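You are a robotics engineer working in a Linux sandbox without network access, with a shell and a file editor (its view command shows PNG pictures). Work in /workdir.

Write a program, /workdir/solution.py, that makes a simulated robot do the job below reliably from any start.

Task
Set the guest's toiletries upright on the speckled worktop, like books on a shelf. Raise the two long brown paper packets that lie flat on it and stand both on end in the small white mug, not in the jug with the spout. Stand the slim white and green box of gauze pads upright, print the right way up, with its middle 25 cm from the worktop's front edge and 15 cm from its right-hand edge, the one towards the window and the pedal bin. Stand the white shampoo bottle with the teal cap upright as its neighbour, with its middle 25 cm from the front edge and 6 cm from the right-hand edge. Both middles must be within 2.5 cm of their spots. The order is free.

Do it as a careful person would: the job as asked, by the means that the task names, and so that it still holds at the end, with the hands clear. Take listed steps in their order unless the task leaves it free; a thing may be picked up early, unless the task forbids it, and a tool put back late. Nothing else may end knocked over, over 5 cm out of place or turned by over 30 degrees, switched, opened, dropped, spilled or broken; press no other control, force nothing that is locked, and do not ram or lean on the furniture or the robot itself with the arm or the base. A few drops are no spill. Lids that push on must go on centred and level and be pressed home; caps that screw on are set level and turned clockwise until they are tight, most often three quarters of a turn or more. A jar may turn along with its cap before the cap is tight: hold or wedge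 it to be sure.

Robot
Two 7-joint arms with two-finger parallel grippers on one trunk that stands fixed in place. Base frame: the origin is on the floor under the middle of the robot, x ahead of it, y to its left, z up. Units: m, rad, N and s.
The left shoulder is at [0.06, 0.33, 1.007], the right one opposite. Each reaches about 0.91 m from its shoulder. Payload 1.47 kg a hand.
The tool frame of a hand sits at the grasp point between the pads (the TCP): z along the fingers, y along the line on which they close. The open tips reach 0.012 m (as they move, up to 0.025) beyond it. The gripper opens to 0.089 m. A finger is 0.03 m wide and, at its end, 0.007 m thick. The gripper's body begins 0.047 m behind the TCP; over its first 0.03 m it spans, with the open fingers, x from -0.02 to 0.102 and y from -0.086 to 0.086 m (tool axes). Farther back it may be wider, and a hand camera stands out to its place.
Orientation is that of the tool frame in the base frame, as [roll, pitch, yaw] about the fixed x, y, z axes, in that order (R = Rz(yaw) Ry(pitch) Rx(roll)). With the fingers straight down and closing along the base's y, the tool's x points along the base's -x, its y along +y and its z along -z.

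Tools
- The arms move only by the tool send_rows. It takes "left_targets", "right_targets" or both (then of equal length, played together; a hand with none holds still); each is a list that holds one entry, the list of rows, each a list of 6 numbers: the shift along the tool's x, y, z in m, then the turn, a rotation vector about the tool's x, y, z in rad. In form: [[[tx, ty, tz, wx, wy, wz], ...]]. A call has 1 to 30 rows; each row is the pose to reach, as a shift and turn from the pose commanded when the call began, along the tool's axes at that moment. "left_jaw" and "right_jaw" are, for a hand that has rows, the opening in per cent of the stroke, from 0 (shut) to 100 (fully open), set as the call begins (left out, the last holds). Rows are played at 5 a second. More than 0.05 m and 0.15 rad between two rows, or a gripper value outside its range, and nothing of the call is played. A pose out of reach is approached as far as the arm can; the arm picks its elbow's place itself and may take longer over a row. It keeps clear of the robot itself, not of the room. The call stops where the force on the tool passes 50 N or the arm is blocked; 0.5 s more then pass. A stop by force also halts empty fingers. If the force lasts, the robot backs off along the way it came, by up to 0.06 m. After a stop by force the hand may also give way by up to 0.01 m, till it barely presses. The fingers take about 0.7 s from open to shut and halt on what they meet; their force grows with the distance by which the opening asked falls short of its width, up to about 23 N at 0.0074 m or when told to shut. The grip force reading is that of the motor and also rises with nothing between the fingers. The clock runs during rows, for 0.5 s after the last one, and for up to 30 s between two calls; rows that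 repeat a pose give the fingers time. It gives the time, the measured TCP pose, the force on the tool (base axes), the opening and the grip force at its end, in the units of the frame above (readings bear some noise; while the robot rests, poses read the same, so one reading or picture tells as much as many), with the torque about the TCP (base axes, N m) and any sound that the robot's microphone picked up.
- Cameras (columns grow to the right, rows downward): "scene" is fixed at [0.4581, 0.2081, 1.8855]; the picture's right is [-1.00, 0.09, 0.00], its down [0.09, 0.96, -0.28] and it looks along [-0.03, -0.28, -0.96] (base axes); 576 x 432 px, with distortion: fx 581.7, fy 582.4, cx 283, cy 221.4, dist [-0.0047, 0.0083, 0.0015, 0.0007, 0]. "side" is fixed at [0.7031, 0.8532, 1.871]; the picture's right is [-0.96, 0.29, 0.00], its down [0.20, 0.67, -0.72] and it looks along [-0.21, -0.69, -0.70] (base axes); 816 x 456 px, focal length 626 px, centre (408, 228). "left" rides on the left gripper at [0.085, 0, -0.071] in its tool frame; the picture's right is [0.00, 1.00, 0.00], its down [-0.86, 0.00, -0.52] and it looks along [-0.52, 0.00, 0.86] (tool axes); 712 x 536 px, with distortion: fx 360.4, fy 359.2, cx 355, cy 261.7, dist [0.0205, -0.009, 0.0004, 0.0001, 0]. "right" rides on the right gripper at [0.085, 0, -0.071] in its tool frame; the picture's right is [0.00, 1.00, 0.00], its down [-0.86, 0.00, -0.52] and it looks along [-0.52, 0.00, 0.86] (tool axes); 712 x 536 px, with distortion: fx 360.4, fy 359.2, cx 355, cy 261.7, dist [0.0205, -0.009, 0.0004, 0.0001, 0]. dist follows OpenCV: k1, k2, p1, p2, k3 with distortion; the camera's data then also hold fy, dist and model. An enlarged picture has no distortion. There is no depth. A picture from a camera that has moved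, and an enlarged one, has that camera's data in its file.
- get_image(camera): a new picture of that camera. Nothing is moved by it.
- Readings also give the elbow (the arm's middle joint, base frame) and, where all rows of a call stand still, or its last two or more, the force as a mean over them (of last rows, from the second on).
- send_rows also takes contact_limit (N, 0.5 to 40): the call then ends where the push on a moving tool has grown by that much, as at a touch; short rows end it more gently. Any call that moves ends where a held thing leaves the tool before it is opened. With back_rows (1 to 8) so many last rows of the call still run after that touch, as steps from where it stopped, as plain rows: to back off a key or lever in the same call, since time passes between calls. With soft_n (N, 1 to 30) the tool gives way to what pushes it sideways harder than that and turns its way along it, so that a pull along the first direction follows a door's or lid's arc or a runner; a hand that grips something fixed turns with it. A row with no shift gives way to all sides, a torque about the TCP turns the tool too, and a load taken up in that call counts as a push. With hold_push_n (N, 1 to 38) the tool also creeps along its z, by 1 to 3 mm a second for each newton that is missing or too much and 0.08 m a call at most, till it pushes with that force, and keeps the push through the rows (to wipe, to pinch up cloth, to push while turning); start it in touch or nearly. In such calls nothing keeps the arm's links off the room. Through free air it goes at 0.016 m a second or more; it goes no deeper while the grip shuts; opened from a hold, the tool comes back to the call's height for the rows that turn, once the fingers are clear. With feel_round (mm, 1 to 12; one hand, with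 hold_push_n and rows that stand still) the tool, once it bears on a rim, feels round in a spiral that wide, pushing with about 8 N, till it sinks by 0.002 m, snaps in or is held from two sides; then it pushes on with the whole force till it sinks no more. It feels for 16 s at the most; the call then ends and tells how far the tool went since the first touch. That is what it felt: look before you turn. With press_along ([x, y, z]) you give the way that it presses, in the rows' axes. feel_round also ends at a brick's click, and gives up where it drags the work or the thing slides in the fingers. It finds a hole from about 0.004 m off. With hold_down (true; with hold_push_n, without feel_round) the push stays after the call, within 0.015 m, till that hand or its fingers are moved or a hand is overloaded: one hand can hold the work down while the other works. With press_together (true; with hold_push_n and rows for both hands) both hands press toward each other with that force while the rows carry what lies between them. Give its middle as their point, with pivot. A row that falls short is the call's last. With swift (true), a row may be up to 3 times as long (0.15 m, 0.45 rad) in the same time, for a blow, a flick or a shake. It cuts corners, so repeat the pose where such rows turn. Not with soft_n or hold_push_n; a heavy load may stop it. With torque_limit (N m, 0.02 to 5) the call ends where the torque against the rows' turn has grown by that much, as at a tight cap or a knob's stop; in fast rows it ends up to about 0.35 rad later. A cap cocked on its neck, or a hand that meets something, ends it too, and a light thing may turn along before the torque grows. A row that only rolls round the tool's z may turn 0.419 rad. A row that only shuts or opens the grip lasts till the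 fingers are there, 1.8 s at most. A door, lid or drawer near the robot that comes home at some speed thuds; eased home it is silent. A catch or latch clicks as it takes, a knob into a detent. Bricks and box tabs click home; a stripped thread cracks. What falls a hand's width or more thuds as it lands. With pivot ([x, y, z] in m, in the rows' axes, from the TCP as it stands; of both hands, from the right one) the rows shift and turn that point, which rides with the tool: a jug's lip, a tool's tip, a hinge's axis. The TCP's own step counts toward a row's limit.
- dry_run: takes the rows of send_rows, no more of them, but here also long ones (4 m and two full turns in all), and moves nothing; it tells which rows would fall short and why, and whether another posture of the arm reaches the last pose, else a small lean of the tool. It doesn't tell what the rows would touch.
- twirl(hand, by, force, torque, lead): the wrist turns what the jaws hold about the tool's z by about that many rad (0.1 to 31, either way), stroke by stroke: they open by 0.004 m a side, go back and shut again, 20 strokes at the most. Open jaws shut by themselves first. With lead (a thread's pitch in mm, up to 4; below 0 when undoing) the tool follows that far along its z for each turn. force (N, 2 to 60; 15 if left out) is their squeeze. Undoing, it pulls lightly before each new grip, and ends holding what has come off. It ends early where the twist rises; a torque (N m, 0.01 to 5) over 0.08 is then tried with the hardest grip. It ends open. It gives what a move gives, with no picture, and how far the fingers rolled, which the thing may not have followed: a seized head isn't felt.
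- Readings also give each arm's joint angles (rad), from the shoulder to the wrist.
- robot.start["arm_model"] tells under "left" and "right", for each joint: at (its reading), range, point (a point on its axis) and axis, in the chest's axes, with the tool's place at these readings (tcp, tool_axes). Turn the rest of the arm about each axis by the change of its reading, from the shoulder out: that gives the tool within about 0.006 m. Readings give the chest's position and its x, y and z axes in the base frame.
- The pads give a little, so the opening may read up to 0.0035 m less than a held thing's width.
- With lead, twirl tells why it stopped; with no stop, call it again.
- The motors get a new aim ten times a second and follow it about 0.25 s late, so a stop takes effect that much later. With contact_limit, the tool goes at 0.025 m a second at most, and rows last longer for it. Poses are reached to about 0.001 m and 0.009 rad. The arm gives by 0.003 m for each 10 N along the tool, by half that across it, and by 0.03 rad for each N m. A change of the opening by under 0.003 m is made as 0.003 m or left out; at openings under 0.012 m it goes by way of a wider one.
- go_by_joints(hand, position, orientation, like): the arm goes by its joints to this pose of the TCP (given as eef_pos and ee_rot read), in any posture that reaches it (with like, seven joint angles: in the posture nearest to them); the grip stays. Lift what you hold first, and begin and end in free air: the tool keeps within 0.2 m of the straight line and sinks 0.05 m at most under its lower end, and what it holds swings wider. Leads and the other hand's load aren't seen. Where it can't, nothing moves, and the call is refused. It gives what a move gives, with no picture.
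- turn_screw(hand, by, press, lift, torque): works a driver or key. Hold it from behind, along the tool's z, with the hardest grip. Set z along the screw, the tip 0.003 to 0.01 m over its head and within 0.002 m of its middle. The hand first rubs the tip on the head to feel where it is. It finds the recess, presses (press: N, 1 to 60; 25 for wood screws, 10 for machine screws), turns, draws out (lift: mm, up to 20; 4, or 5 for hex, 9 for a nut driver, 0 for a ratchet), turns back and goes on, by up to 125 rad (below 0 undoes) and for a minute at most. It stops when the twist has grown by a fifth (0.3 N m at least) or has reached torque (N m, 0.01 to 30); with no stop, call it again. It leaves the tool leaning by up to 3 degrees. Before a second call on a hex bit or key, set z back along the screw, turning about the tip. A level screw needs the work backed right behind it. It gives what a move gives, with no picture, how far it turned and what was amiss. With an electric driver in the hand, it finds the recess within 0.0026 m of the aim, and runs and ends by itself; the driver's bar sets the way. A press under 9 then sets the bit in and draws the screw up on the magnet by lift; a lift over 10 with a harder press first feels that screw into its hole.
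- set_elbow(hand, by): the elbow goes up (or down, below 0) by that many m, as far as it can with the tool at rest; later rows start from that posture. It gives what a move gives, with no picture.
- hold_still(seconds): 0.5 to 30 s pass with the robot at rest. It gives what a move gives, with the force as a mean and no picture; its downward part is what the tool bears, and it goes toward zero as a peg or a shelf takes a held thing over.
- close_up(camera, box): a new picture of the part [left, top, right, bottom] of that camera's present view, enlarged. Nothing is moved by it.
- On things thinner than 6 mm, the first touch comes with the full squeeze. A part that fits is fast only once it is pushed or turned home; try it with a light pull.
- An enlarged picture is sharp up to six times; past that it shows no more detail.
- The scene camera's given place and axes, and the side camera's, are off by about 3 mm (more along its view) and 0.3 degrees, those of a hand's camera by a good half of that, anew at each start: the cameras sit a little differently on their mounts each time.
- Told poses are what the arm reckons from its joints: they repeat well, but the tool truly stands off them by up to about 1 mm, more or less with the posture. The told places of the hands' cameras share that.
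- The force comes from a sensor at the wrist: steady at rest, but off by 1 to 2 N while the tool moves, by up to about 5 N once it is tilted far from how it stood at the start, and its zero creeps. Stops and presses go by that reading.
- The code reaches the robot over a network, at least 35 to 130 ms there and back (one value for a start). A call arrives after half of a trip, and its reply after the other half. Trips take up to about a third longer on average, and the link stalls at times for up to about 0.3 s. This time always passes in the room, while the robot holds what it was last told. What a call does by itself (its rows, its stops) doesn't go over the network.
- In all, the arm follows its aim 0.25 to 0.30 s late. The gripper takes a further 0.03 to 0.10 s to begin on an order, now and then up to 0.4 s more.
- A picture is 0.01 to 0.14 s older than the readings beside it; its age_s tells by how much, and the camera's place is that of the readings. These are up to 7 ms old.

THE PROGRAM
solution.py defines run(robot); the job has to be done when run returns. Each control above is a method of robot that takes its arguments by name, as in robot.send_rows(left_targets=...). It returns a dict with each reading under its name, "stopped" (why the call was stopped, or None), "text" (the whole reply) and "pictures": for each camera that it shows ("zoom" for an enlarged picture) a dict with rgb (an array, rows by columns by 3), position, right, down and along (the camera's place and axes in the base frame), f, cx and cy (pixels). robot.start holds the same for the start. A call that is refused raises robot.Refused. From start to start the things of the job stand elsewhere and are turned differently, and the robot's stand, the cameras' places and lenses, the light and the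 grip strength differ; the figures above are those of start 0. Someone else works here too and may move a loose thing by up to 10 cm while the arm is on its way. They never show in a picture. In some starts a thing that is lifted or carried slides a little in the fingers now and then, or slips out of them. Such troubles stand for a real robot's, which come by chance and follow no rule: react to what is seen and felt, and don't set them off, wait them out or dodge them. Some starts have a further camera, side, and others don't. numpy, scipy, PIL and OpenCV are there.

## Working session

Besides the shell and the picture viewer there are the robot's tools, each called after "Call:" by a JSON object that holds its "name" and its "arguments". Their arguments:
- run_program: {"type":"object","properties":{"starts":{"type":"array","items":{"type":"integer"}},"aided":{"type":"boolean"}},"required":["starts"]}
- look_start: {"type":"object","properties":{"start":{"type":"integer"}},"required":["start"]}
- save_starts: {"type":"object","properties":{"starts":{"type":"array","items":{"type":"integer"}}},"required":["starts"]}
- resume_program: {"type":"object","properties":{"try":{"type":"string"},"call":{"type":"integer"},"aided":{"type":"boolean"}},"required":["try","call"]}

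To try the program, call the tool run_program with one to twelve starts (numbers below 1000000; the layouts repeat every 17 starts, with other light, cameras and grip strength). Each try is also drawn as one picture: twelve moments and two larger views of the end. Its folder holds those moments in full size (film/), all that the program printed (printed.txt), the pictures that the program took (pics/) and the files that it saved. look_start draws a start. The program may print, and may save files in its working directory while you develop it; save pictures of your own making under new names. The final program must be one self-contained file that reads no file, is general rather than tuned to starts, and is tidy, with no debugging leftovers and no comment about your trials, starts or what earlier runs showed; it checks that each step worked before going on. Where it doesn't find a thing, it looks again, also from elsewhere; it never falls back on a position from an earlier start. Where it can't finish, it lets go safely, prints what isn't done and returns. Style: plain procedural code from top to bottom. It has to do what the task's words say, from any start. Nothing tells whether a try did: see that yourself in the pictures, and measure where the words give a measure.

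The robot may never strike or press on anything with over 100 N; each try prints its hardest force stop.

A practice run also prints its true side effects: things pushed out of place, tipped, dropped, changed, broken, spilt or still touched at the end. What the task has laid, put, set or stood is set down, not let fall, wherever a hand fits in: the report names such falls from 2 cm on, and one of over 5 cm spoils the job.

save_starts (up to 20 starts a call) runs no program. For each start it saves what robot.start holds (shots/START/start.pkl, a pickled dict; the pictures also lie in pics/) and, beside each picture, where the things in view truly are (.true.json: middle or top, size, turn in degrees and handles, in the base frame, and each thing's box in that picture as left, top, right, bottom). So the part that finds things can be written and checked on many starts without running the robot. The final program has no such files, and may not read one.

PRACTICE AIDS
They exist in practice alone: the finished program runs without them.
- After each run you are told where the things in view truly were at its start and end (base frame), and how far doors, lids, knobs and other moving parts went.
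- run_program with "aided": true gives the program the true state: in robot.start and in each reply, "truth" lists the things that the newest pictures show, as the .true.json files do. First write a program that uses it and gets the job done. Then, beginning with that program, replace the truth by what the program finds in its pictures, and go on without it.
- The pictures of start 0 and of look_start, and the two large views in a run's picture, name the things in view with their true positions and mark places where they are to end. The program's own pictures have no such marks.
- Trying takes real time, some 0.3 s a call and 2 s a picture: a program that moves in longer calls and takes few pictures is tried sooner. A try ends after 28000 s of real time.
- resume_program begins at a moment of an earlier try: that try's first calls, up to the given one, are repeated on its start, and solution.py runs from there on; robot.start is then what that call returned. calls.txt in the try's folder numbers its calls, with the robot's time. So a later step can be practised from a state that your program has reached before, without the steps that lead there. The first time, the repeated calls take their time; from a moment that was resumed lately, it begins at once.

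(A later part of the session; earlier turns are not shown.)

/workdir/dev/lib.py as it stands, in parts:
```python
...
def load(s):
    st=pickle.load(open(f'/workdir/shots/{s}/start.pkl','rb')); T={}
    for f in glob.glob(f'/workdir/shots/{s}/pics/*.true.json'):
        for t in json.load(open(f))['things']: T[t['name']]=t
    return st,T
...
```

View /workdir/dev/v.png

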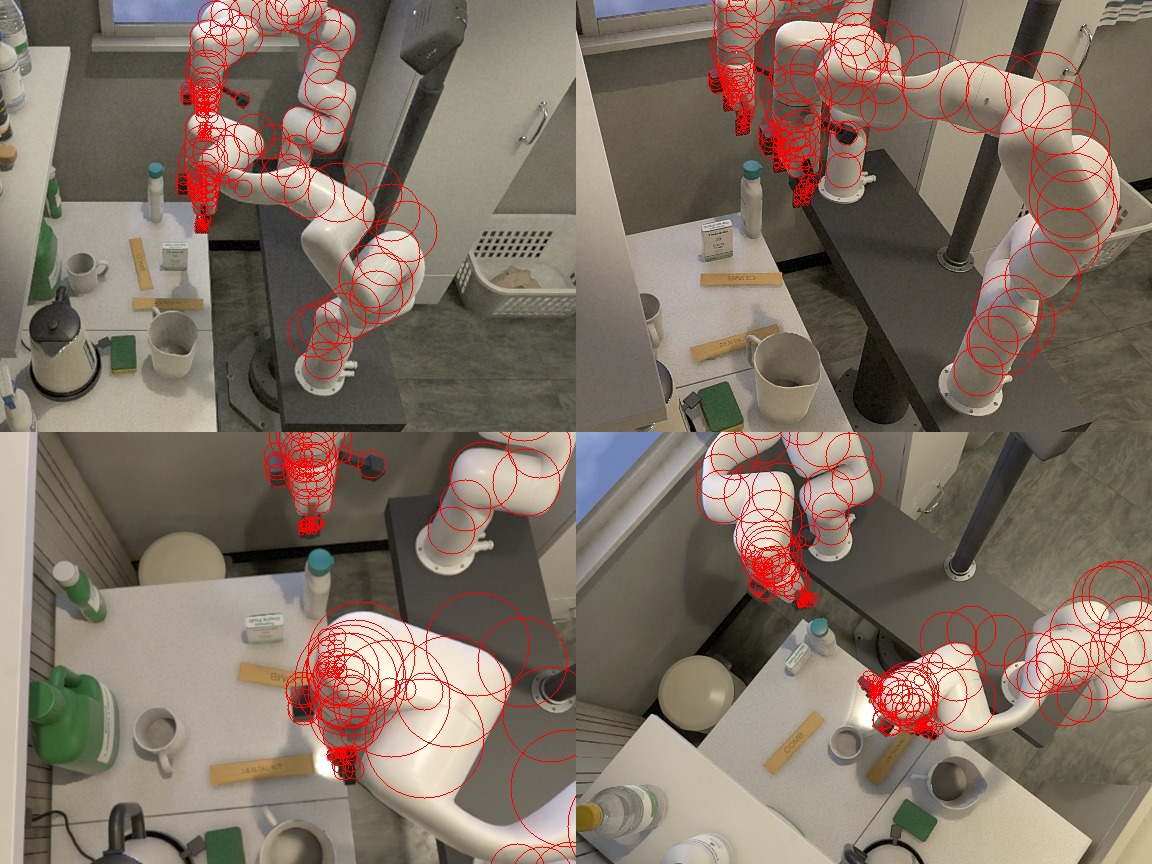

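```bash
cd /workdir; ls -la . src dev runs; cat src/p1_base.py
```

```text
.:
total 36
drwxr-xr-x  8 agent agent 4096 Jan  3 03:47 .
drwxr-xr-x 22 root  root  4096 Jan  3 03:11 ..
drwxr-xr-x  2 agent agent 4096 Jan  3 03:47 dev
drwxr-xr-x  2 agent agent 4096 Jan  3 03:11 pics
drwxr-xr-x  7 agent agent 4096 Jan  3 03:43 runs
drwxr-xr-x 22 agent agent 4096 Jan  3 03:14 shots
-rw-r--r--  1 agent agent 2719 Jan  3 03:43 solution.py
drwxr-xr-x  2 agent agent 4096 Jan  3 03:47 src
drwxr-xr-x  3 agent agent 4096 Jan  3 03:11 start0

dev:
total 22104
drwxr-xr-x 2 agent agent    4096 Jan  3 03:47 .
drwxr-xr-x 8 agent agent    4096 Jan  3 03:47 ..
-rw-r--r-- 1 agent agent    1795 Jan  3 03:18 base_explore.py
-rw-r--r-- 1 agent agent    2383 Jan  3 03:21 lib.py
-rw-r--r-- 1 agent agent 5190484 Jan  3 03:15 m_left.png
-rw-r--r-- 1 agent agent 5020014 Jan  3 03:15 m_right.png
-rw-r--r-- 1 agent agent 5120374 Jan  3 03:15 m_scene.png
-rw-r--r-- 1 agent agent 5608778 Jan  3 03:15 m_side.png
-rw-r--r-- 1 agent agent     557 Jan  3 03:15 mont.py
-rw-r--r-- 1 agent agent     608 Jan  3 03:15 summ.py
-rw-r--r-- 1 agent agent    1370 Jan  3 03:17 t1.py
-rw-r--r-- 1 agent agent     564 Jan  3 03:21 t2.py
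-rw-r--r-- 1 agent agent    2381 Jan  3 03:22 t3.py
-rw-r--r-- 1 agent agent     693 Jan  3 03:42 t4.py
-rw-r--r-- 1 agent agent    2959 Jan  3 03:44 t5.py
-rw-r--r-- 1 agent agent     761 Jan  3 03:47 t6.py
-rw-r--r-- 1 agent agent 1633151 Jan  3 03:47 v.png

runs:
total 28
drwxr-xr-x 7 agent agent 4096 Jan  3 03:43 .
drwxr-xr-x 8 agent agent 4096 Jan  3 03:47 ..
drwxr-xr-x 4 agent agent 4096 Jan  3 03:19 002_start0
drwxr-xr-x 4 agent agent 4096 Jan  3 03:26 003_start0
drwxr-xr-x 4 agent agent 4096 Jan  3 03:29 004_start0
drwxr-xr-x 4 agent agent 4096 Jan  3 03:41 005_start10
drwxr-xr-x 4 agent agent 4096 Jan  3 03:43 006_start12

src:
total 24
drwxr-xr-x 2 agent agent  4096 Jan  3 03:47 .
drwxr-xr-x 8 agent agent  4096 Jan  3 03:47 ..
-rw-r--r-- 1 agent agent 12982 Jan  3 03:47 p1_base.py
"""Stand two packets in the mug, and the gauze box and the shampoo bottle on their spots.

The program looks the worktop over with the hand cameras, plans one move with a model of the arms
and the room, carries it out with further looks on the way, and repeats until all is in place.

Poses are 4 x 4 matrices in the base frame. A thing's frame sits at its middle, with x across its
wide side (or towards its handle), y across its thin side and z along its height. The worktop's
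frame sits on its front right corner, with x towards the wall and y to the left.
"""
import itertools

import cv2
import numpy as np
from scipy.spatial.transform import Rotation

X, Y, Z = np.eye(3)
HANDS = ("left", "right")
PACKETS = ("packet 1", "packet 2")
STROKE = 0.0888

WORKTOP_HEIGHT, WORKTOP_WIDTH, WORKTOP_DEPTH = 0.77, 0.46, 0.546
SPOTS = {"box": (0.25, 0.15), "bottle": (0.25, 0.06)}
SIZE = {"packet": (0.039, 0.011, 0.1925), "box": (0.072, 0.026, 0.105), "bottle": (0.076, 0.044, 0.205),
        "mug": (0.078, 0.078, 0.095), "jug": (0.12, 0.12, 0.145)}
MUG_BORE, MUG_FLOOR = 0.035, 0.007

# Solids are given as x from, x to, y from, y to, z from, z to and the radius of the upright edges.
SOLIDS = {
    "packet": [(-0.0195, 0.0195, -0.006, 0.006, -0.097, 0.097, 0)],
    "box": [(-0.036, 0.036, -0.014, 0.014, -0.053, 0.053, 0)],
    "bottle": [(-0.038, 0.038, -0.022, 0.022, -0.103, 0.06, 0.018), (-0.021, 0.021, -0.025, 0.025, 0.06, 0.103, 0.02)],
    "mug": [(-0.039, 0.039, -0.039, 0.039, -0.048, 0.048, 0.039), (0.03, 0.078, -0.008, 0.008, -0.03, 0.04, 0)],
    "jug": [(-0.06, 0.06, -0.06, 0.06, -0.073, 0.073, 0.06), (0.05, 0.092, -0.009, 0.009, -0.05, 0.065, 0),
            (-0.075, -0.04, -0.02, 0.02, 0.03, 0.073, 0.015)],
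}
FURNITURE = [(0, 0.55, 0, 1.0, -0.8, 0, 0)]
KEEP_OUT = [
    (0.42, 0.6, 0, 0.5, 0, 0.3, 0),           # back strip of the worktop, where other bottles are kept
    (0.26, 0.6, 0.46, 1.0, 0, 0.25, 0.06),    # kettle corner of the next unit
    (0.34, 0.41, 0.425, 0.5, 0, 0.25, 0.02),  # kettle handle
    (0.16, 0.3, 0.47, 0.7, 0, 0.04, 0),       # sponge
    (0.34, 0.6, 0.04, 0.9, 0.565, 1.2, 0),    # shelf
    (0.54, 1.0, -1, 2, -1, 2, 0),             # back wall
    (-2, 1, -1, -0.39, -1, 2, 0),             # window wall
    (-0.33, 0.38, -1, -0.35, 0.29, 0.35, 0),  # window sill
    (-1.5, -0.54, -1, -0.04, -1, 2, 0),       # tall cupboard
]
STAND = [(-0.17, 0.17, -0.45, 0.45, 0.6, 0.75, 0), (-0.15, -0.07, -0.04, 0.04, 0.7, 2.0, 0.04),
         (-0.2, 0.02, -0.1, 0.1, 1.5, 2.0, 0.05)]

# Spheres round an arm that points straight up: link, centre from the shoulder, radius.
ARM_SPHERES = [
    (0, 0, 0, -0.2, 0.05), (0, 0, 0, -0.1, 0.05), (0, 0, 0, 0, 0.06),
    (1, 0, 0.075, 0, 0.06), (1, 0, 0.075, 0.06, 0.055), (1, 0, 0.03, 0.12, 0.06), (1, 0, 0, 0.18, 0.055),
    (2, 0.02, 0.01, 0.25, 0.06), (2, 0.052, 0.04, 0.293, 0.06), (2, 0.052, -0.02, 0.293, 0.06),
    (3, 0.052, -0.085, 0.293, 0.06), (3, 0.015, -0.08, 0.33, 0.056), (3, -0.025, -0.07, 0.37, 0.056),
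    (3, -0.025, -0.03, 0.42, 0.056), (3, -0.025, 0, 0.46, 0.05), (4, -0.025, 0, 0.515, 0.048),
    (4, -0.025, -0.045, 0.555, 0.04), (4, -0.025, -0.07, 0.595, 0.038), (4, -0.025, -0.062, 0.635, 0.044),
    (5, -0.025, -0.015, 0.635, 0.046), (5, -0.025, 0.03, 0.635, 0.048), (5, -0.062, 0.01, 0.655, 0.05),
    (5, -0.101, 0, 0.625, 0.044), (5, -0.101, 0, 0.67, 0.044), (5, -0.101, 0, 0.715, 0.046),
]


# ---------------------------------------------------------------- geometry

def kind_of(name):
    return name.split()[0]


def unit(v):
    return v / np.maximum(np.linalg.norm(v, axis=-1, keepdims=True), 1e-9)


def heading(angle):
    return np.stack([np.cos(angle), np.sin(angle), np.zeros_like(angle, float)], -1)


def turn(vector):
    return Rotation.from_rotvec(vector).as_matrix()


def axes(z, x):
    """Rotation with the given z axis, and its x axis as near to x as can be."""
    z = unit(np.asarray(z, float))
    x = unit(x - z * np.sum(x * z, -1, keepdims=True))
    return np.stack([x, np.cross(z, x), np.broadcast_to(z, x.shape)], -1)


def pose(place, rotation=np.eye(3)):
    place, rotation = np.asarray(place, float), np.asarray(rotation)
    T = np.zeros(np.broadcast_shapes(place.shape[:-1], rotation.shape[:-2]) + (4, 4))
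    T[..., :3, :3], T[..., :3, 3], T[..., 3, 3] = rotation, place, 1
    return T


def shifted(T, by):
    return pose(T[:3, 3] + by, T[:3, :3])


def at_height(T, z):
    return shifted(T, (z - T[2, 3]) * Z)


def apply(T, points):
    """Points (n x 3) under one pose or many."""
    return np.asarray(points) @ np.swapaxes(T[..., :3, :3], -1, -2) + T[..., None, :3, 3]


def local(T, points):
    return (points - T[:3, 3]) @ T[:3, :3]


def apart(A, B):
    """Distance and angle between two poses."""
    return np.linalg.norm(A[:3, 3] - B[:3, 3]), Rotation.from_matrix(A[:3, :3].T @ B[:3, :3]).magnitude()


def grid(*ranges):
    return np.stack(np.meshgrid(*ranges, indexing="ij"), -1).reshape(-1, len(ranges)).astype(float)


def line(A, B, step=0.025, long_way=False):
    """Poses in even steps from just after A up to B."""
    spin = Rotation.from_matrix(A[:3, :3].T @ B[:3, :3]).as_rotvec()
    if long_way:
        spin = spin - 2 * np.pi * unit(spin)
    shift = B[:3, 3] - A[:3, 3]
    count = int(max(np.linalg.norm(shift) / step, np.linalg.norm(spin) / 0.1)) + 1
    share = np.arange(1, count + 1)[:, None] / count
    return pose(A[:3, 3] + share * shift, A[:3, :3] @ turn(share * spin))


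def through(corners, step=0.025):
    return np.concatenate([line(A, B, step) for A, B in zip(corners, corners[1:])])


def gaps(points, radii, solids):
    """Distance from each sphere to the nearest of the solids, a list of (frame, solid)."""
    nearest = np.full(points.shape[:-1], 1.0)
    for frame, solid in solids:
        low, high, rounding = np.array(solid[0:6:2]), np.array(solid[1:6:2]), solid[6]
        out = np.abs(local(frame, points) - (low + high) / 2) - (high - low) / 2
        a, b, c = out[..., 0] + rounding, out[..., 1] + rounding, out[..., 2]
        side = np.hypot(np.maximum(a, 0), np.maximum(b, 0)) + np.minimum(np.maximum(a, b), 0) - rounding
        whole = np.hypot(np.maximum(side, 0), np.maximum(c, 0)) + np.minimum(np.maximum(side, c), 0)
        nearest = np.minimum(nearest, whole)
    return nearest - radii


def gap_along(poses, spheres, solids):
    """Least distance to the solids of spheres (n x 4) that ride on the poses."""
    return gaps(apply(poses, spheres[:, :3]), spheres[:, 3], solids).min()


def thing_spheres(name):
    """Spheres that fill a thing."""
    wide, thin, tall = SIZE[kind_of(name)]
    radius = thin / 2
    across, along = wide / 2 - radius, tall / 2 - min(radius, 0.02)
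    centres = grid(np.linspace(-across, across, 3), [0], np.linspace(-along, along, int(tall / 0.018)))
    return np.c_[centres, np.full(len(centres), radius)]


# ---------------------------------------------------------------- model of the robot

def tip_reach(opening):
    """How far the finger tips stand beyond the TCP; they swing forward as they shut."""
    return np.sqrt(0.055 ** 2 - (opening / 2 - 0.009) ** 2) - 0.03


def finger_spheres(opening):
    tip = tip_reach(opening)
    return np.array([(x, side * (opening / 2 + out), tip - back, out) for side in (-1, 1) for x in (-0.01, 0, 0.01)
                     for back, out in ((0.004, 0.005), (0.014, 0.006), (0.025, 0.0075), (0.036, 0.008))])


def palm_spheres(opening):
    """The gripper without its fingers: links, body, camera and the box on its back."""
    tip, half = tip_reach(opening), opening / 2
    spheres = [(x, side * (half + out), tip - back, 0.011) for side in (-1, 1) for x in (-0.006, 0.006)
               for out, back in ((0.014, 0.045), (0.023, 0.062), (0.032, 0.08))]
    spheres += [(x, y, -0.062, 0.019) for x in (-0.005, 0.016) for y in (-0.037, -0.012, 0.012, 0.037)]
    spheres += [(x, y, z, radius) for x, z, radius in ((0.003, -0.085, 0.033), (0, -0.12, 0.039))
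                for y in (-0.024, 0, 0.024)]
    spheres += [(-0.043, y, z, 0.018) for y in (-0.009, 0.009) for z in (-0.09, -0.11)]
    spheres += [(0.092, 0, -0.083, 0.021), (0.068, 0, -0.1, 0.012), (0.048, 0, -0.113, 0.012), (0, 0, -0.168, 0.054)]
    return np.array(spheres)


def hand_spheres(opening):
    return np.vstack([finger_spheres(opening), palm_spheres(opening)])


def make_arm(start, hand):
    model = start["arm_model"][hand]
    chest = pose(start["chest position"], np.array(start["chest axes"]).T)
    points, along = apply(chest, model["point"]), unit(np.array(model["axis"]) @ chest[:3, :3].T)
    twist = np.zeros((7, 4, 4))
    twist[:, :3, :3] = np.cross(np.eye(3), along[:, None])
    twist[:, :3, 3] = np.cross(points, along)
    limits = np.array(model["range"]) + (0.15, -0.15)
    limits[3], limits[5] = (0.5, 2.7), (-0.9, 2.5)
    arm = {"at": np.array(model["at"]), "twist": twist, "twist2": twist @ twist, "points": points, "along": along,
           "limits": limits, "tool": chest @ pose(model["tcp"], axes(model["tool_axes"][2], model["tool_axes"][0]))}
    table = np.array(ARM_SPHERES)
    arm["link"], arm["radii"] = table[:, 0].astype(int), table[:, 4]
    upright = np.linalg.inv(links(arm, np.zeros(7)))[arm["link"]]
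    arm["centres"] = np.einsum("nij,nj->ni", upright, np.c_[table[:, 1:4] + points[0], np.ones(len(table))])
    return arm


def links(arm, joints):
    """How each link has moved from where the arm's model shows it."""
    angle = (joints - arm["at"])[..., None, None]
    moves = np.eye(4) + np.sin(angle) * arm["twist"] + (1 - np.cos(angle)) * arm["twist2"]
    for i in range(1, 7):
        moves[..., i, :, :] = moves[..., i - 1, :, :] @ moves[..., i, :, :]
    return moves


def tool_at(arm, joints):
    return links(arm, joints)[..., 6, :, :] @ arm["tool"]


def arm_centres(arm, joints):
    return np.einsum("...nij,nj->...ni", links(arm, joints)[..., arm["link"], :3, :], arm["centres"])


def step_towards(arm, joints, goal):
    """The least joint motion towards a tool pose, as the arm itself would choose it, and the miss before it."""
    moves = links(arm, joints)
    tool = moves[6] @ arm["tool"]
    along = np.einsum("nij,nj->ni", moves[:, :3, :3], arm["along"])
    points = np.einsum("nij,nj->ni", moves[:, :3, :3], arm["points"]) + moves[:, :3, 3]
    jacobian = np.vstack([np.cross(along, tool[:3, 3] - points).T, along.T])
    miss = np.r_[goal[:3, 3] - tool[:3, 3], cv2.Rodrigues(goal[:3, :3] @ tool[:3, :3].T)[0].ravel()]
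    step = jacobian.T @ np.linalg.solve(jacobian @ jacobian.T + 1e-5 * np.eye(6), miss)
    return step, np.linalg.norm(miss)


def follow(arm, joints, path):
    """The joint angles along a path, or None if the arm cannot follow it smoothly."""
    trail = []
    for goal in path:
        before = joints
        for _ in range(2):
            step, miss = step_towards(arm, joints, goal)
            joints = joints + step
        if miss > 0.03 or np.abs(joints - before).max() > 0.3 or not within_limits(arm, joints, before):
            return None
        trail.append(joints)
    return np.array(trail)


def within_limits(arm, joints, before=None):
    """Whether the joints are within their limits, or at least on their way back from before."""
    low, high = arm["limits"].T
    if before is not None:
        low, high = np.minimum(low, before - 0.01), np.maximum(high, before + 0.01)
    return bool(np.all((joints >= low) & (joints <= high)))


def postures(arm, goal):
    """Joint angles that reach a tool pose, with the elbow upright and swung to either side."""
    wrist = goal[:3, 3] - 0.25 * goal[:3, 2] - arm["points"][0]
    facing = np.arctan2(wrist[1], wrist[0]) * np.sign(arm["along"][0, 2])
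    found = []
    for swing in (0, -0.7, 0.7, -1.3, 1.3):
        joints = np.array([facing - swing, 0.1, swing, 1.8, 0, 1.0, 0])
        roll = tool_at(arm, joints)[:3, :3].T @ goal[:3, 0]
        joints[6] = np.arctan2(roll[1], roll[0]) * np.sign(arm["along"][6] @ arm["tool"][:3, 2])
        for _ in range(25):
            step, miss = step_towards(arm, joints, goal)
            joints = joints + step * min(1, 0.4 / (np.abs(step).max() + 1e-9))
            if miss < 1e-4:
                break
        joints[6] = (joints[6] + np.pi) % (2 * np.pi) - np.pi
        if miss < 1e-3 and within_limits(arm, joints) and all(np.abs(joints - q).max() > 0.25 for q in found):
            found.append(joints)
    return found


def robot_spheres(S, hand):
    """Spheres round an arm and its hand as they stand now."""
    arm, palm = S["arm"][hand], hand_spheres(S["now"][hand + "_opening"])
    return np.vstack([np.c_[arm_centres(arm, joints_of(S, hand)), arm["radii"]],
                      np.c_[apply(tool_of(S, hand), palm[:, :3]), palm[:, 3]]])


def joints_of(S, hand):
    return np.array(S["now"][hand + "_joint angles"])


def tool_of(S, hand):
    return pose(S["now"][hand + "_eef_pos"], Rotation.from_euler("xyz", S["now"][hand + "_ee_rot"]).as_matrix())
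```

```bash
cd /workdir; cat dev/lib.py; cat dev/base_explore.py; cat dev/t6.py; cat solution.py | head -80
```

```text
import numpy as np, cv2, pickle, json, glob
def load(s):
    st=pickle.load(open(f'/workdir/shots/{s}/start.pkl','rb')); T={}
    for f in glob.glob(f'/workdir/shots/{s}/pics/*.true.json'):
        for t in json.load(open(f))['things']: T[t['name']]=t
    return st,T
def project(p,P):
    P=np.asarray(P,float); d=P-np.asarray(p['position'])
    z=d@np.asarray(p['along']); x=d@np.asarray(p['right'])/z; y=d@np.asarray(p['down'])/z
    k=p.get('dist',None)
    if k is not None:
        r2=x*x+y*y; g=1+k[0]*r2+k[1]*r2*r2+k[4]*r2**3
        x,y=x*g+2*k[2]*x*y+k[3]*(r2+2*x*x), y*g+k[2]*(r2+2*y*y)+2*k[3]*x*y
    return np.stack([p['cx']+p['f']*x,p['cy']+p.get('fy',p['f'])*y],-1)
def ray(p,uv):
    uv=np.asarray(uv,float).reshape(-1,1,2)
    K=np.array([[p['f'],0,p['cx']],[0,p.get('fy',p['f']),p['cy']],[0,0,1]])
    n=cv2.undistortPoints(uv,K,np.asarray(p.get('dist',np.zeros(5)),float)).reshape(-1,2)
    return n[:,:1]*p['right']+n[:,1:]*p['down']+p['along']
def onplane(p,uv,z):
    r=ray(p,uv); return p['position']+r*((z-p['position'][2])/r[:,2:])
def ortho(p,z,x0,x1,y0,y1,res=0.001):
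    xs=np.arange(x1,x0,-res); ys=np.arange(y1,y0,-res)
    X,Y=np.meshgrid(xs,ys,indexing='ij')
    uv=project(p,np.stack([X,Y,np.full_like(X,z)],-1)).astype(np.float32)
    return cv2.remap(p['rgb'],uv[...,0],uv[...,1],cv2.INTER_LINEAR)
from scipy.spatial.transform import Rotation as Rot
def Rm(rpy): return Rot.from_euler('xyz',rpy).as_matrix()
def plane_view(p,o,u,v,u0,u1,v0,v1,res,grid=0.02,gamma=0.6):
    us=np.arange(u0,u1,res); vs=np.arange(v1,v0,-res)
    U,V=np.meshgrid(us,vs)
    P=np.asarray(o)+U[...,None]*np.asarray(u)+V[...,None]*np.asarray(v)
    uv=project(p,P).astype(np.float32)
    im=cv2.remap(p['rgb'],uv[...,0],uv[...,1],cv2.INTER_CUBIC)
    im=(255*(im/255.)**gamma).astype('uint8')[:,:,::-1].copy()
    if grid:
        ov=im.copy()
        for k in range(int(np.ceil(u0/grid)),int(u1/grid)+1):
            x=int((k*grid-u0)/res); cv2.line(ov,(x,0),(x,len(vs)),(0,0,255) if k==0 else (0,255,255),1); cv2.putText(im,str(round(k*grid*1000)),(x+1,10),0,0.33,(0,255,0),1)
        for k in range(int(np.ceil(v0/grid)),int(v1/grid)+1):
            y=int((v1-k*grid)/res); cv2.line(ov,(0,y),(len(us),y),(0,0,255) if k==0 else (0,255,255),1); cv2.putText(im,str(round(k*grid*1000)),(0,y-1),0,0.33,(0,255,0),1)
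        im=cv2.addWeighted(im,0.8,ov,0.2,0)
    return im
import numpy as np, cv2, pickle
from scipy.spatial.transform import Rotation as Rot
def Rm(rpy): return Rot.from_euler('xyz',rpy).as_matrix()
def frame(z,x):
    z=np.array(z,float); z/=np.linalg.norm(z); x=np.array(x,float); x-=z*(x@z); x/=np.linalg.norm(x)
    return np.stack([x,np.cross(z,x),z],1)
S={}
def init(robot):
    S['r']=robot; S['last']=robot.start
    for h in('left','right'): S[h]=(np.array(robot.start[h+'_eef_pos']),Rm(robot.start[h+'_ee_rot']))
    S['log']=[]
def sync(h,r):
    S[h]=(np.array(r[h+'_eef_pos']),Rm(r[h+'_ee_rot']))
def move(h,p,R=None,step=0.035,rstep=0.12,jaw=None,**kw):
    p=np.array(p,float); p0,R0=S[h]; R=R0 if R is None else R
    rv=Rot.from_matrix(R0.T@R).as_rotvec()
    n=int(max(np.linalg.norm(p-p0)/step,np.linalg.norm(rv)/rstep))+1
    poses=[(p0+(p-p0)*t,R0@Rot.from_rotvec(rv*t).as_matrix()) for t in np.arange(1,n+1)/n]
    if jaw is not None: poses+=[poses[-1]]*3
    for i in range(0,len(poses),30):
        p0,R0=S[h]
        rows=[[float(v) for v in np.r_[R0.T@(a-p0),Rot.from_matrix(R0.T@b).as_rotvec()]] for a,b in poses[i:i+30]]
        k={h+'_targets':[rows]}; k.update(kw)
        if jaw is not None: k[h+'_jaw']=jaw
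        r=S['r'].send_rows(**k); S[h]=poses[i:i+30][-1]
        if r['stopped']: sync(h,r); break
    S['last']=r
    print(h,'->',np.round(p,3),'at',r[h+'_eef_pos'],r[h+'_ee_rot'],'q',r[h+'_joint angles'],'open',r[h+'_opening'],'F',r[h+'_wrist_force'],'stop',r['stopped'],list(r['pictures']),'t',r['time_s'])
    return r
def shot(name,cam):
    r=S['r'].get_image(camera=cam); S['log'].append((name,r['pictures'][cam],{k:v for k,v in S['last'].items() if k!='pictures'}))
    cv2.imwrite(f'my_{name}.png',r['pictures'][cam]['rgb'][:,:,::-1]); return r
def save():
    pickle.dump(S['log'],open('log.pkl','wb'))
import sys; sys.path.insert(0,'../src')
from lib import *
import p1_base as B
ims=[]
for s,c in((12,'side'),(0,'side'),(0,'scene'),(11,'scene')):
    st,T=load(s); S={'now':st,'arm':{h:B.make_arm(st,h) for h in B.HANDS}}
    p=st['pictures'][c]; im=(255*(p['rgb']/255.)**0.7).astype('uint8')[:,:,::-1].copy()
    for h in B.HANDS:
        for q in B.robot_spheres(S,h):
            u=project(p,q[:3]); cv2.circle(im,(int(u[0]),int(u[1])),int(p['f']*q[3]/((q[:3]-p['position'])@p['along'])),(0,0,255),1)
    ims.append(im[:432,-576:])
cv2.imwrite('v.png',np.vstack([np.hstack(ims[:2]),np.hstack(ims[2:])]))
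np.set_printoptions(precision=2,suppress=True)
for h in B.HANDS:
    for q in B.postures(S['arm'][h],B.pose([0.5,0,1.0],B.axes([1,0,-1],B.X))): print(h,q)
import numpy as np, cv2, pickle
from scipy.spatial.transform import Rotation as Rot
def Rm(rpy): return Rot.from_euler('xyz',rpy).as_matrix()
def frame(z,x):
    z=np.array(z,float); z/=np.linalg.norm(z); x=np.array(x,float); x-=z*(x@z); x/=np.linalg.norm(x)
    return np.stack([x,np.cross(z,x),z],1)
S={}
def init(robot):
    S['r']=robot; S['last']=robot.start
    for h in('left','right'): S[h]=(np.array(robot.start[h+'_eef_pos']),Rm(robot.start[h+'_ee_rot']))
    S['log']=[]
def sync(h,r):
    S[h]=(np.array(r[h+'_eef_pos']),Rm(r[h+'_ee_rot']))
def move(h,p,R=None,step=0.035,rstep=0.12,jaw=None,**kw):
    p=np.array(p,float); p0,R0=S[h]; R=R0 if R is None else R
    rv=Rot.from_matrix(R0.T@R).as_rotvec()
    n=int(max(np.linalg.norm(p-p0)/step,np.linalg.norm(rv)/rstep))+1
    poses=[(p0+(p-p0)*t,R0@Rot.from_rotvec(rv*t).as_matrix()) for t in np.arange(1,n+1)/n]
    if jaw is not None: poses+=[poses[-1]]*3
    for i in range(0,len(poses),30):
        p0,R0=S[h]
        rows=[[float(v) for v in np.r_[R0.T@(a-p0),Rot.from_matrix(R0.T@b).as_rotvec()]] for a,b in poses[i:i+30]]
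        k={h+'_targets':[rows]}; k.update(kw)
        if jaw is not None: k[h+'_jaw']=jaw
        r=S['r'].send_rows(**k); S[h]=poses[i:i+30][-1]
        if r['stopped']: sync(h,r); break
    S['last']=r
    print(h,'->',np.round(p,3),'at',r[h+'_eef_pos'],r[h+'_ee_rot'],'q',r[h+'_joint angles'],'open',r[h+'_opening'],'F',r[h+'_wrist_force'],'stop',r['stopped'],list(r['pictures']),'t',r['time_s'])
    return r
def shot(name,cam):
    r=S['r'].get_image(camera=cam); S['log'].append((name,r['pictures'][cam],{k:v for k,v in S['last'].items() if k!='pictures'}))
    cv2.imwrite(f'my_{name}.png',r['pictures'][cam]['rgb'][:,:,::-1]); return r
def save():
    pickle.dump(S['log'],open('log.pkl','wb'))
def campose(pos,az,tilt):
    a=np.radians(tilt+31.1); h=np.array([np.cos(np.radians(az)),np.sin(np.radians(az)),0])
    R=frame(h*np.sin(a)+[0,0,-np.cos(a)],h*np.cos(a)+[0,0,np.sin(a)])
    return np.array(pos)-R@[0.085,0,-0.071],R
def go(h,p,R,like):
    r=S['r'].go_by_joints(hand=h,position=list(map(float,p)),orientation=Rot.from_matrix(R).as_euler('xyz').tolist(),like=like); print(h,r[h+'_joint angles'],r['time_s'],r['stopped']); sync(h,r); S['last']=r
def run(robot):
    init(robot)
    go('left',*campose([0.36,0.40,1.29],-70,28),[0,0,0,1.8,0,1.0,0])
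    a=np.radians(45)
    go('right',[0.52,-0.1,1.05],frame([1,0,-1],[1,0,0]),[0.4,0,0,1.8,0,1.0,0.4])
    move('left',*campose([0.42,0.30,1.35],-105,62)); shot('a','left')
    move('left',*campose([0.52,0.25,1.25],-120,62)); shot('b','left')
    move('left',*campose([0.30,0.25,1.5],-95,50)); shot('c','left')
    shot('s','side'); shot('sc','scene')
    save()
```

View /workdir/start0/pics/000_side.png

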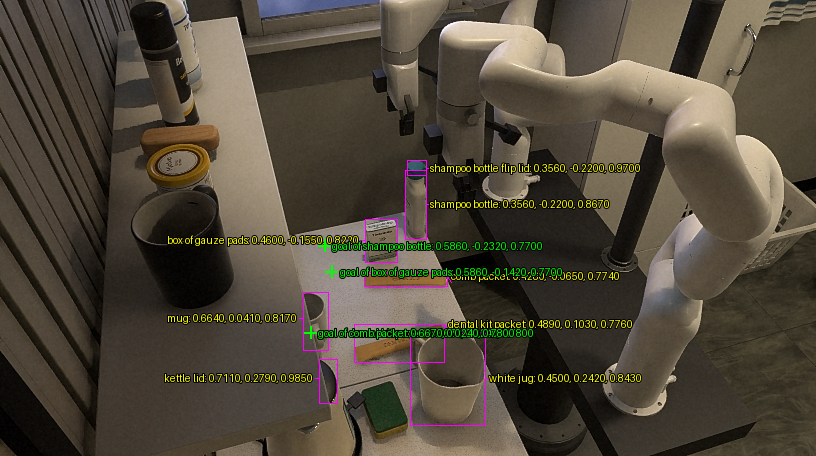

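View /workdir/start0/pics/000_scene.png

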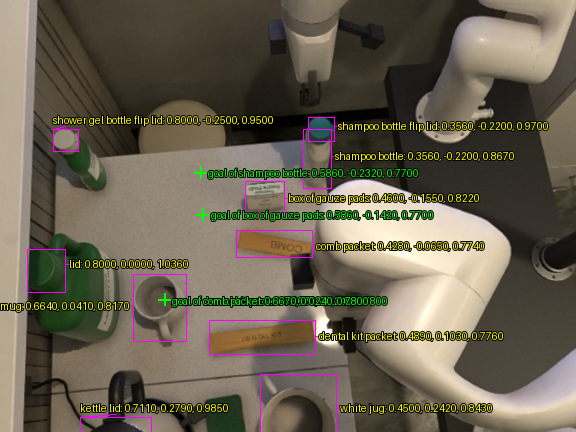

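```bash
cd /workdir; cat dev/summ.py; cd dev; python summ.py 2>&1 | head -60; cat ../shots/0/pics/000_scene.true.json | head -c 3000; python -c "
from lib import *
st,T=load(0)
print(st['arm_model']['left']);print(st['arm_model']['right'])"
```

```text
import json,glob,pickle,sys
for s in range(20):
    T={}
    for f in glob.glob(f'shots/{s}/pics/*.true.json'):
        for t in json.load(open(f))['things']: T[t['name']]=t
    st=pickle.load(open(f'shots/{s}/start.pkl','rb')); st.update(st['pictures'])
    print('==',s,[k for k in st if k in('scene','side','left','right')],st['left_eef_pos'],st['right_eef_pos'],st['chest position'], st['scene']['position'], st['scene']['rgb'].shape, st['left']['rgb'].shape, st['left']['f'])
    for n,t in sorted(T.items()):
        print('   ',n,t.get('centre',t.get('top')),t.get('size'),t.get('yaw'),t.get('tilt'))
Traceback (most recent call last):
  File "/workdir/dev/summ.py", line 6, in <module>
    st=pickle.load(open(f'shots/{s}/start.pkl','rb')); st.update(st['pictures'])
                   ~~~~^^^^^^^^^^^^^^^^^^^^^^^^^^^^^
FileNotFoundError: [Errno 2] No such file or directory: 'shots/0/start.pkl'
{"time_s": 0.0, "things": [{"name": "dental kit packet", "centre": [0.489, 0.103, 0.776], "size": [0.039, 0.195, 0.012], "yaw": 92.0, "tilt": 0, "foot_top_z": [0.77, 0.782], "box": [209, 320, 315, 354]}, {"name": "mug", "centre": [0.664, 0.041, 0.817], "size": [0.116, 0.078, 0.095], "yaw": 100.0, "tilt": 0, "foot_top_z": [0.77, 0.865], "handles": [[0.654, 0.094, 0.825]], "box": [133, 274, 186, 341]}, {"name": "comb packet", "centre": [0.428, -0.065, 0.774], "size": [0.039, 0.19, 0.009], "yaw": -106.0, "tilt": 0, "foot_top_z": [0.77, 0.779], "box": [236, 230, 312, 257]}, {"name": "shampoo bottle", "centre": [0.356, -0.22, 0.867], "size":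 [0.076, 0.044, 0.195], "yaw": -90.0, "tilt": 0, "foot_top_z": [0.77, 0.965], "box": [303, 129, 331, 188]}, {"name": "wash cupboard worktop", "top": [0.609, -0.062, 0.77], "size": [0.452, 0.53], "yaw": -90.0}, {"name": "box of gauze pads", "centre": [0.46, -0.155, 0.822], "size": [0.072, 0.026, 0.105], "yaw": 0.0, "tilt": 0, "foot_top_z": [0.77, 0.875], "box": [245, 181, 284, 212]}, {"name": "shampoo bottle flip lid", "centre": [0.356, -0.22, 0.97], "handles": [[0.333, -0.22, 0.966]], "moves": "turns", "axis": [0.0, 1.0, 0.0], "pivot": [0.376, -0.22, 0.966], "now": -0.0, "shut_open": [0.0, 150.0], "box": [308, 117, 334, 141]}, {"name": "white jug", "centre": [0.45, 0.242, 0.843], "size": [0.161, 0.12, 0.145], "yaw": -60.0, "tilt": 0, "foot_top_z": [0.77, 0.915], "box": [260, 374, 336, 444]}, {"name": "kettle lid", "centre": [0.711, 0.279, 0.985], "handles": [[0.71, 0.296, 1.008]], "moves": "turns", "axis": [1.0, 0.0, 0.0], "pivot": [0.71, 0.221, 0.985], "now": -0.0, "shut_open": [0.0, 82.0], "box": [80, 417, 151, 444]}, {"name": "shower gel bottle flip lid", "centre": [0.8, -0.25, 0.95], "handles": [[0.779, -0.254, 0.947]], "moves": "turns", "axis": [-0.17, 0.98, 0.0], "pivot": [0.819, -0.247, 0.947], "now": -0.0, "shut_open": [0.0, 150.0], "box": [53, 129, 78, 151]}, {"name": "lid", "centre": [0.8, 0.0, 1.036], "size": [0.058, 0.058, 0.04], "yaw": -90.0, "tilt": 0, "foot_top_z": [1.016, 1.056], "box": [27, 249, 65, 292]}]}{'at': [0.68382, -0.1857, -0.02932, 1.63642, -0.00524, 1.68913, -2.48814], 'range': [[-3.05433, 3.05433], [-2.02458, 2.05949], [-3.05433, 3.05433], [-0.05236, 3.15905], [-3.05433, 3.05433], [-1.65806, 3.10669], [-3.05433, 3.05433]], 'point': [[0.06, 0.33, 0.0], [0.06, 0.33, 0.0], [0.018, 0.3642, 0.288], [0.059, 0.3328, 0.2977], [0.3217, 0.1318, 0.4156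], [0.3217, 0.1318, 0.4156], [0.3821, 0.0855, 0.3187]], 'axis': [[0.0, 0.0, -1.0], [0.6318, 0.7751, 0.0], [0.1432, -0.1167, -0.9828], [0.6091, 0.7931, -0.0054], [-0.7878, 0.6042, -0.1198], [0.6086, 0.7934, -0.0002], [-0.0012, 0.0012, 1.0]], 'slides': [False, False, False, False, False, False, False], 'tcp': [0.3823, 0.0853, 0.1689], 'tool_axes': [[-1.0, 0.0009, -0.0012], [0.0009, 1.0, -0.0012], [0.0012, -0.0012, -1.0]]}
{'at': [1.27968, -0.78592, -0.70476, 2.17084, -0.4777, 1.6153, -2.42723], 'range': [[-3.05433, 3.05433], [-2.02458, 2.05949], [-3.05433, 3.05433], [-0.05236, 3.15905], [-3.05433, 3.05433], [-1.65806, 3.10669], [-3.05433, 3.05433]], 'point': [[0.06, -0.33, 0.0], [0.06, -0.33, 0.0], [0.0005, -0.5286, 0.2071], [0.0412, -0.5113, 0.2354], [0.3205, -0.3159, 0.3198], [0.3205, -0.3159, 0.3198], [0.3781, -0.2661, 0.2229]], 'axis': [[0.0, 0.0, 1.0], [-0.9579, 0.287, 0.0], [-0.203, -0.6778, 0.7067], [-0.5983, 0.6572, 0.4584], [0.7544, 0.6549, 0.0457], [-0.6555, 0.7552, -0.001], [0.0017, 0.0001, -1.0]], 'slides': [False, False, False, False, False, False, False], 'tcp': [0.3783, -0.2661, 0.0731], 'tool_axes': [[-1.0, -0.0004, -0.0017], [-0.0004, 1.0, 0.0001], [0.0017, 0.0001, -1.0]]}
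```

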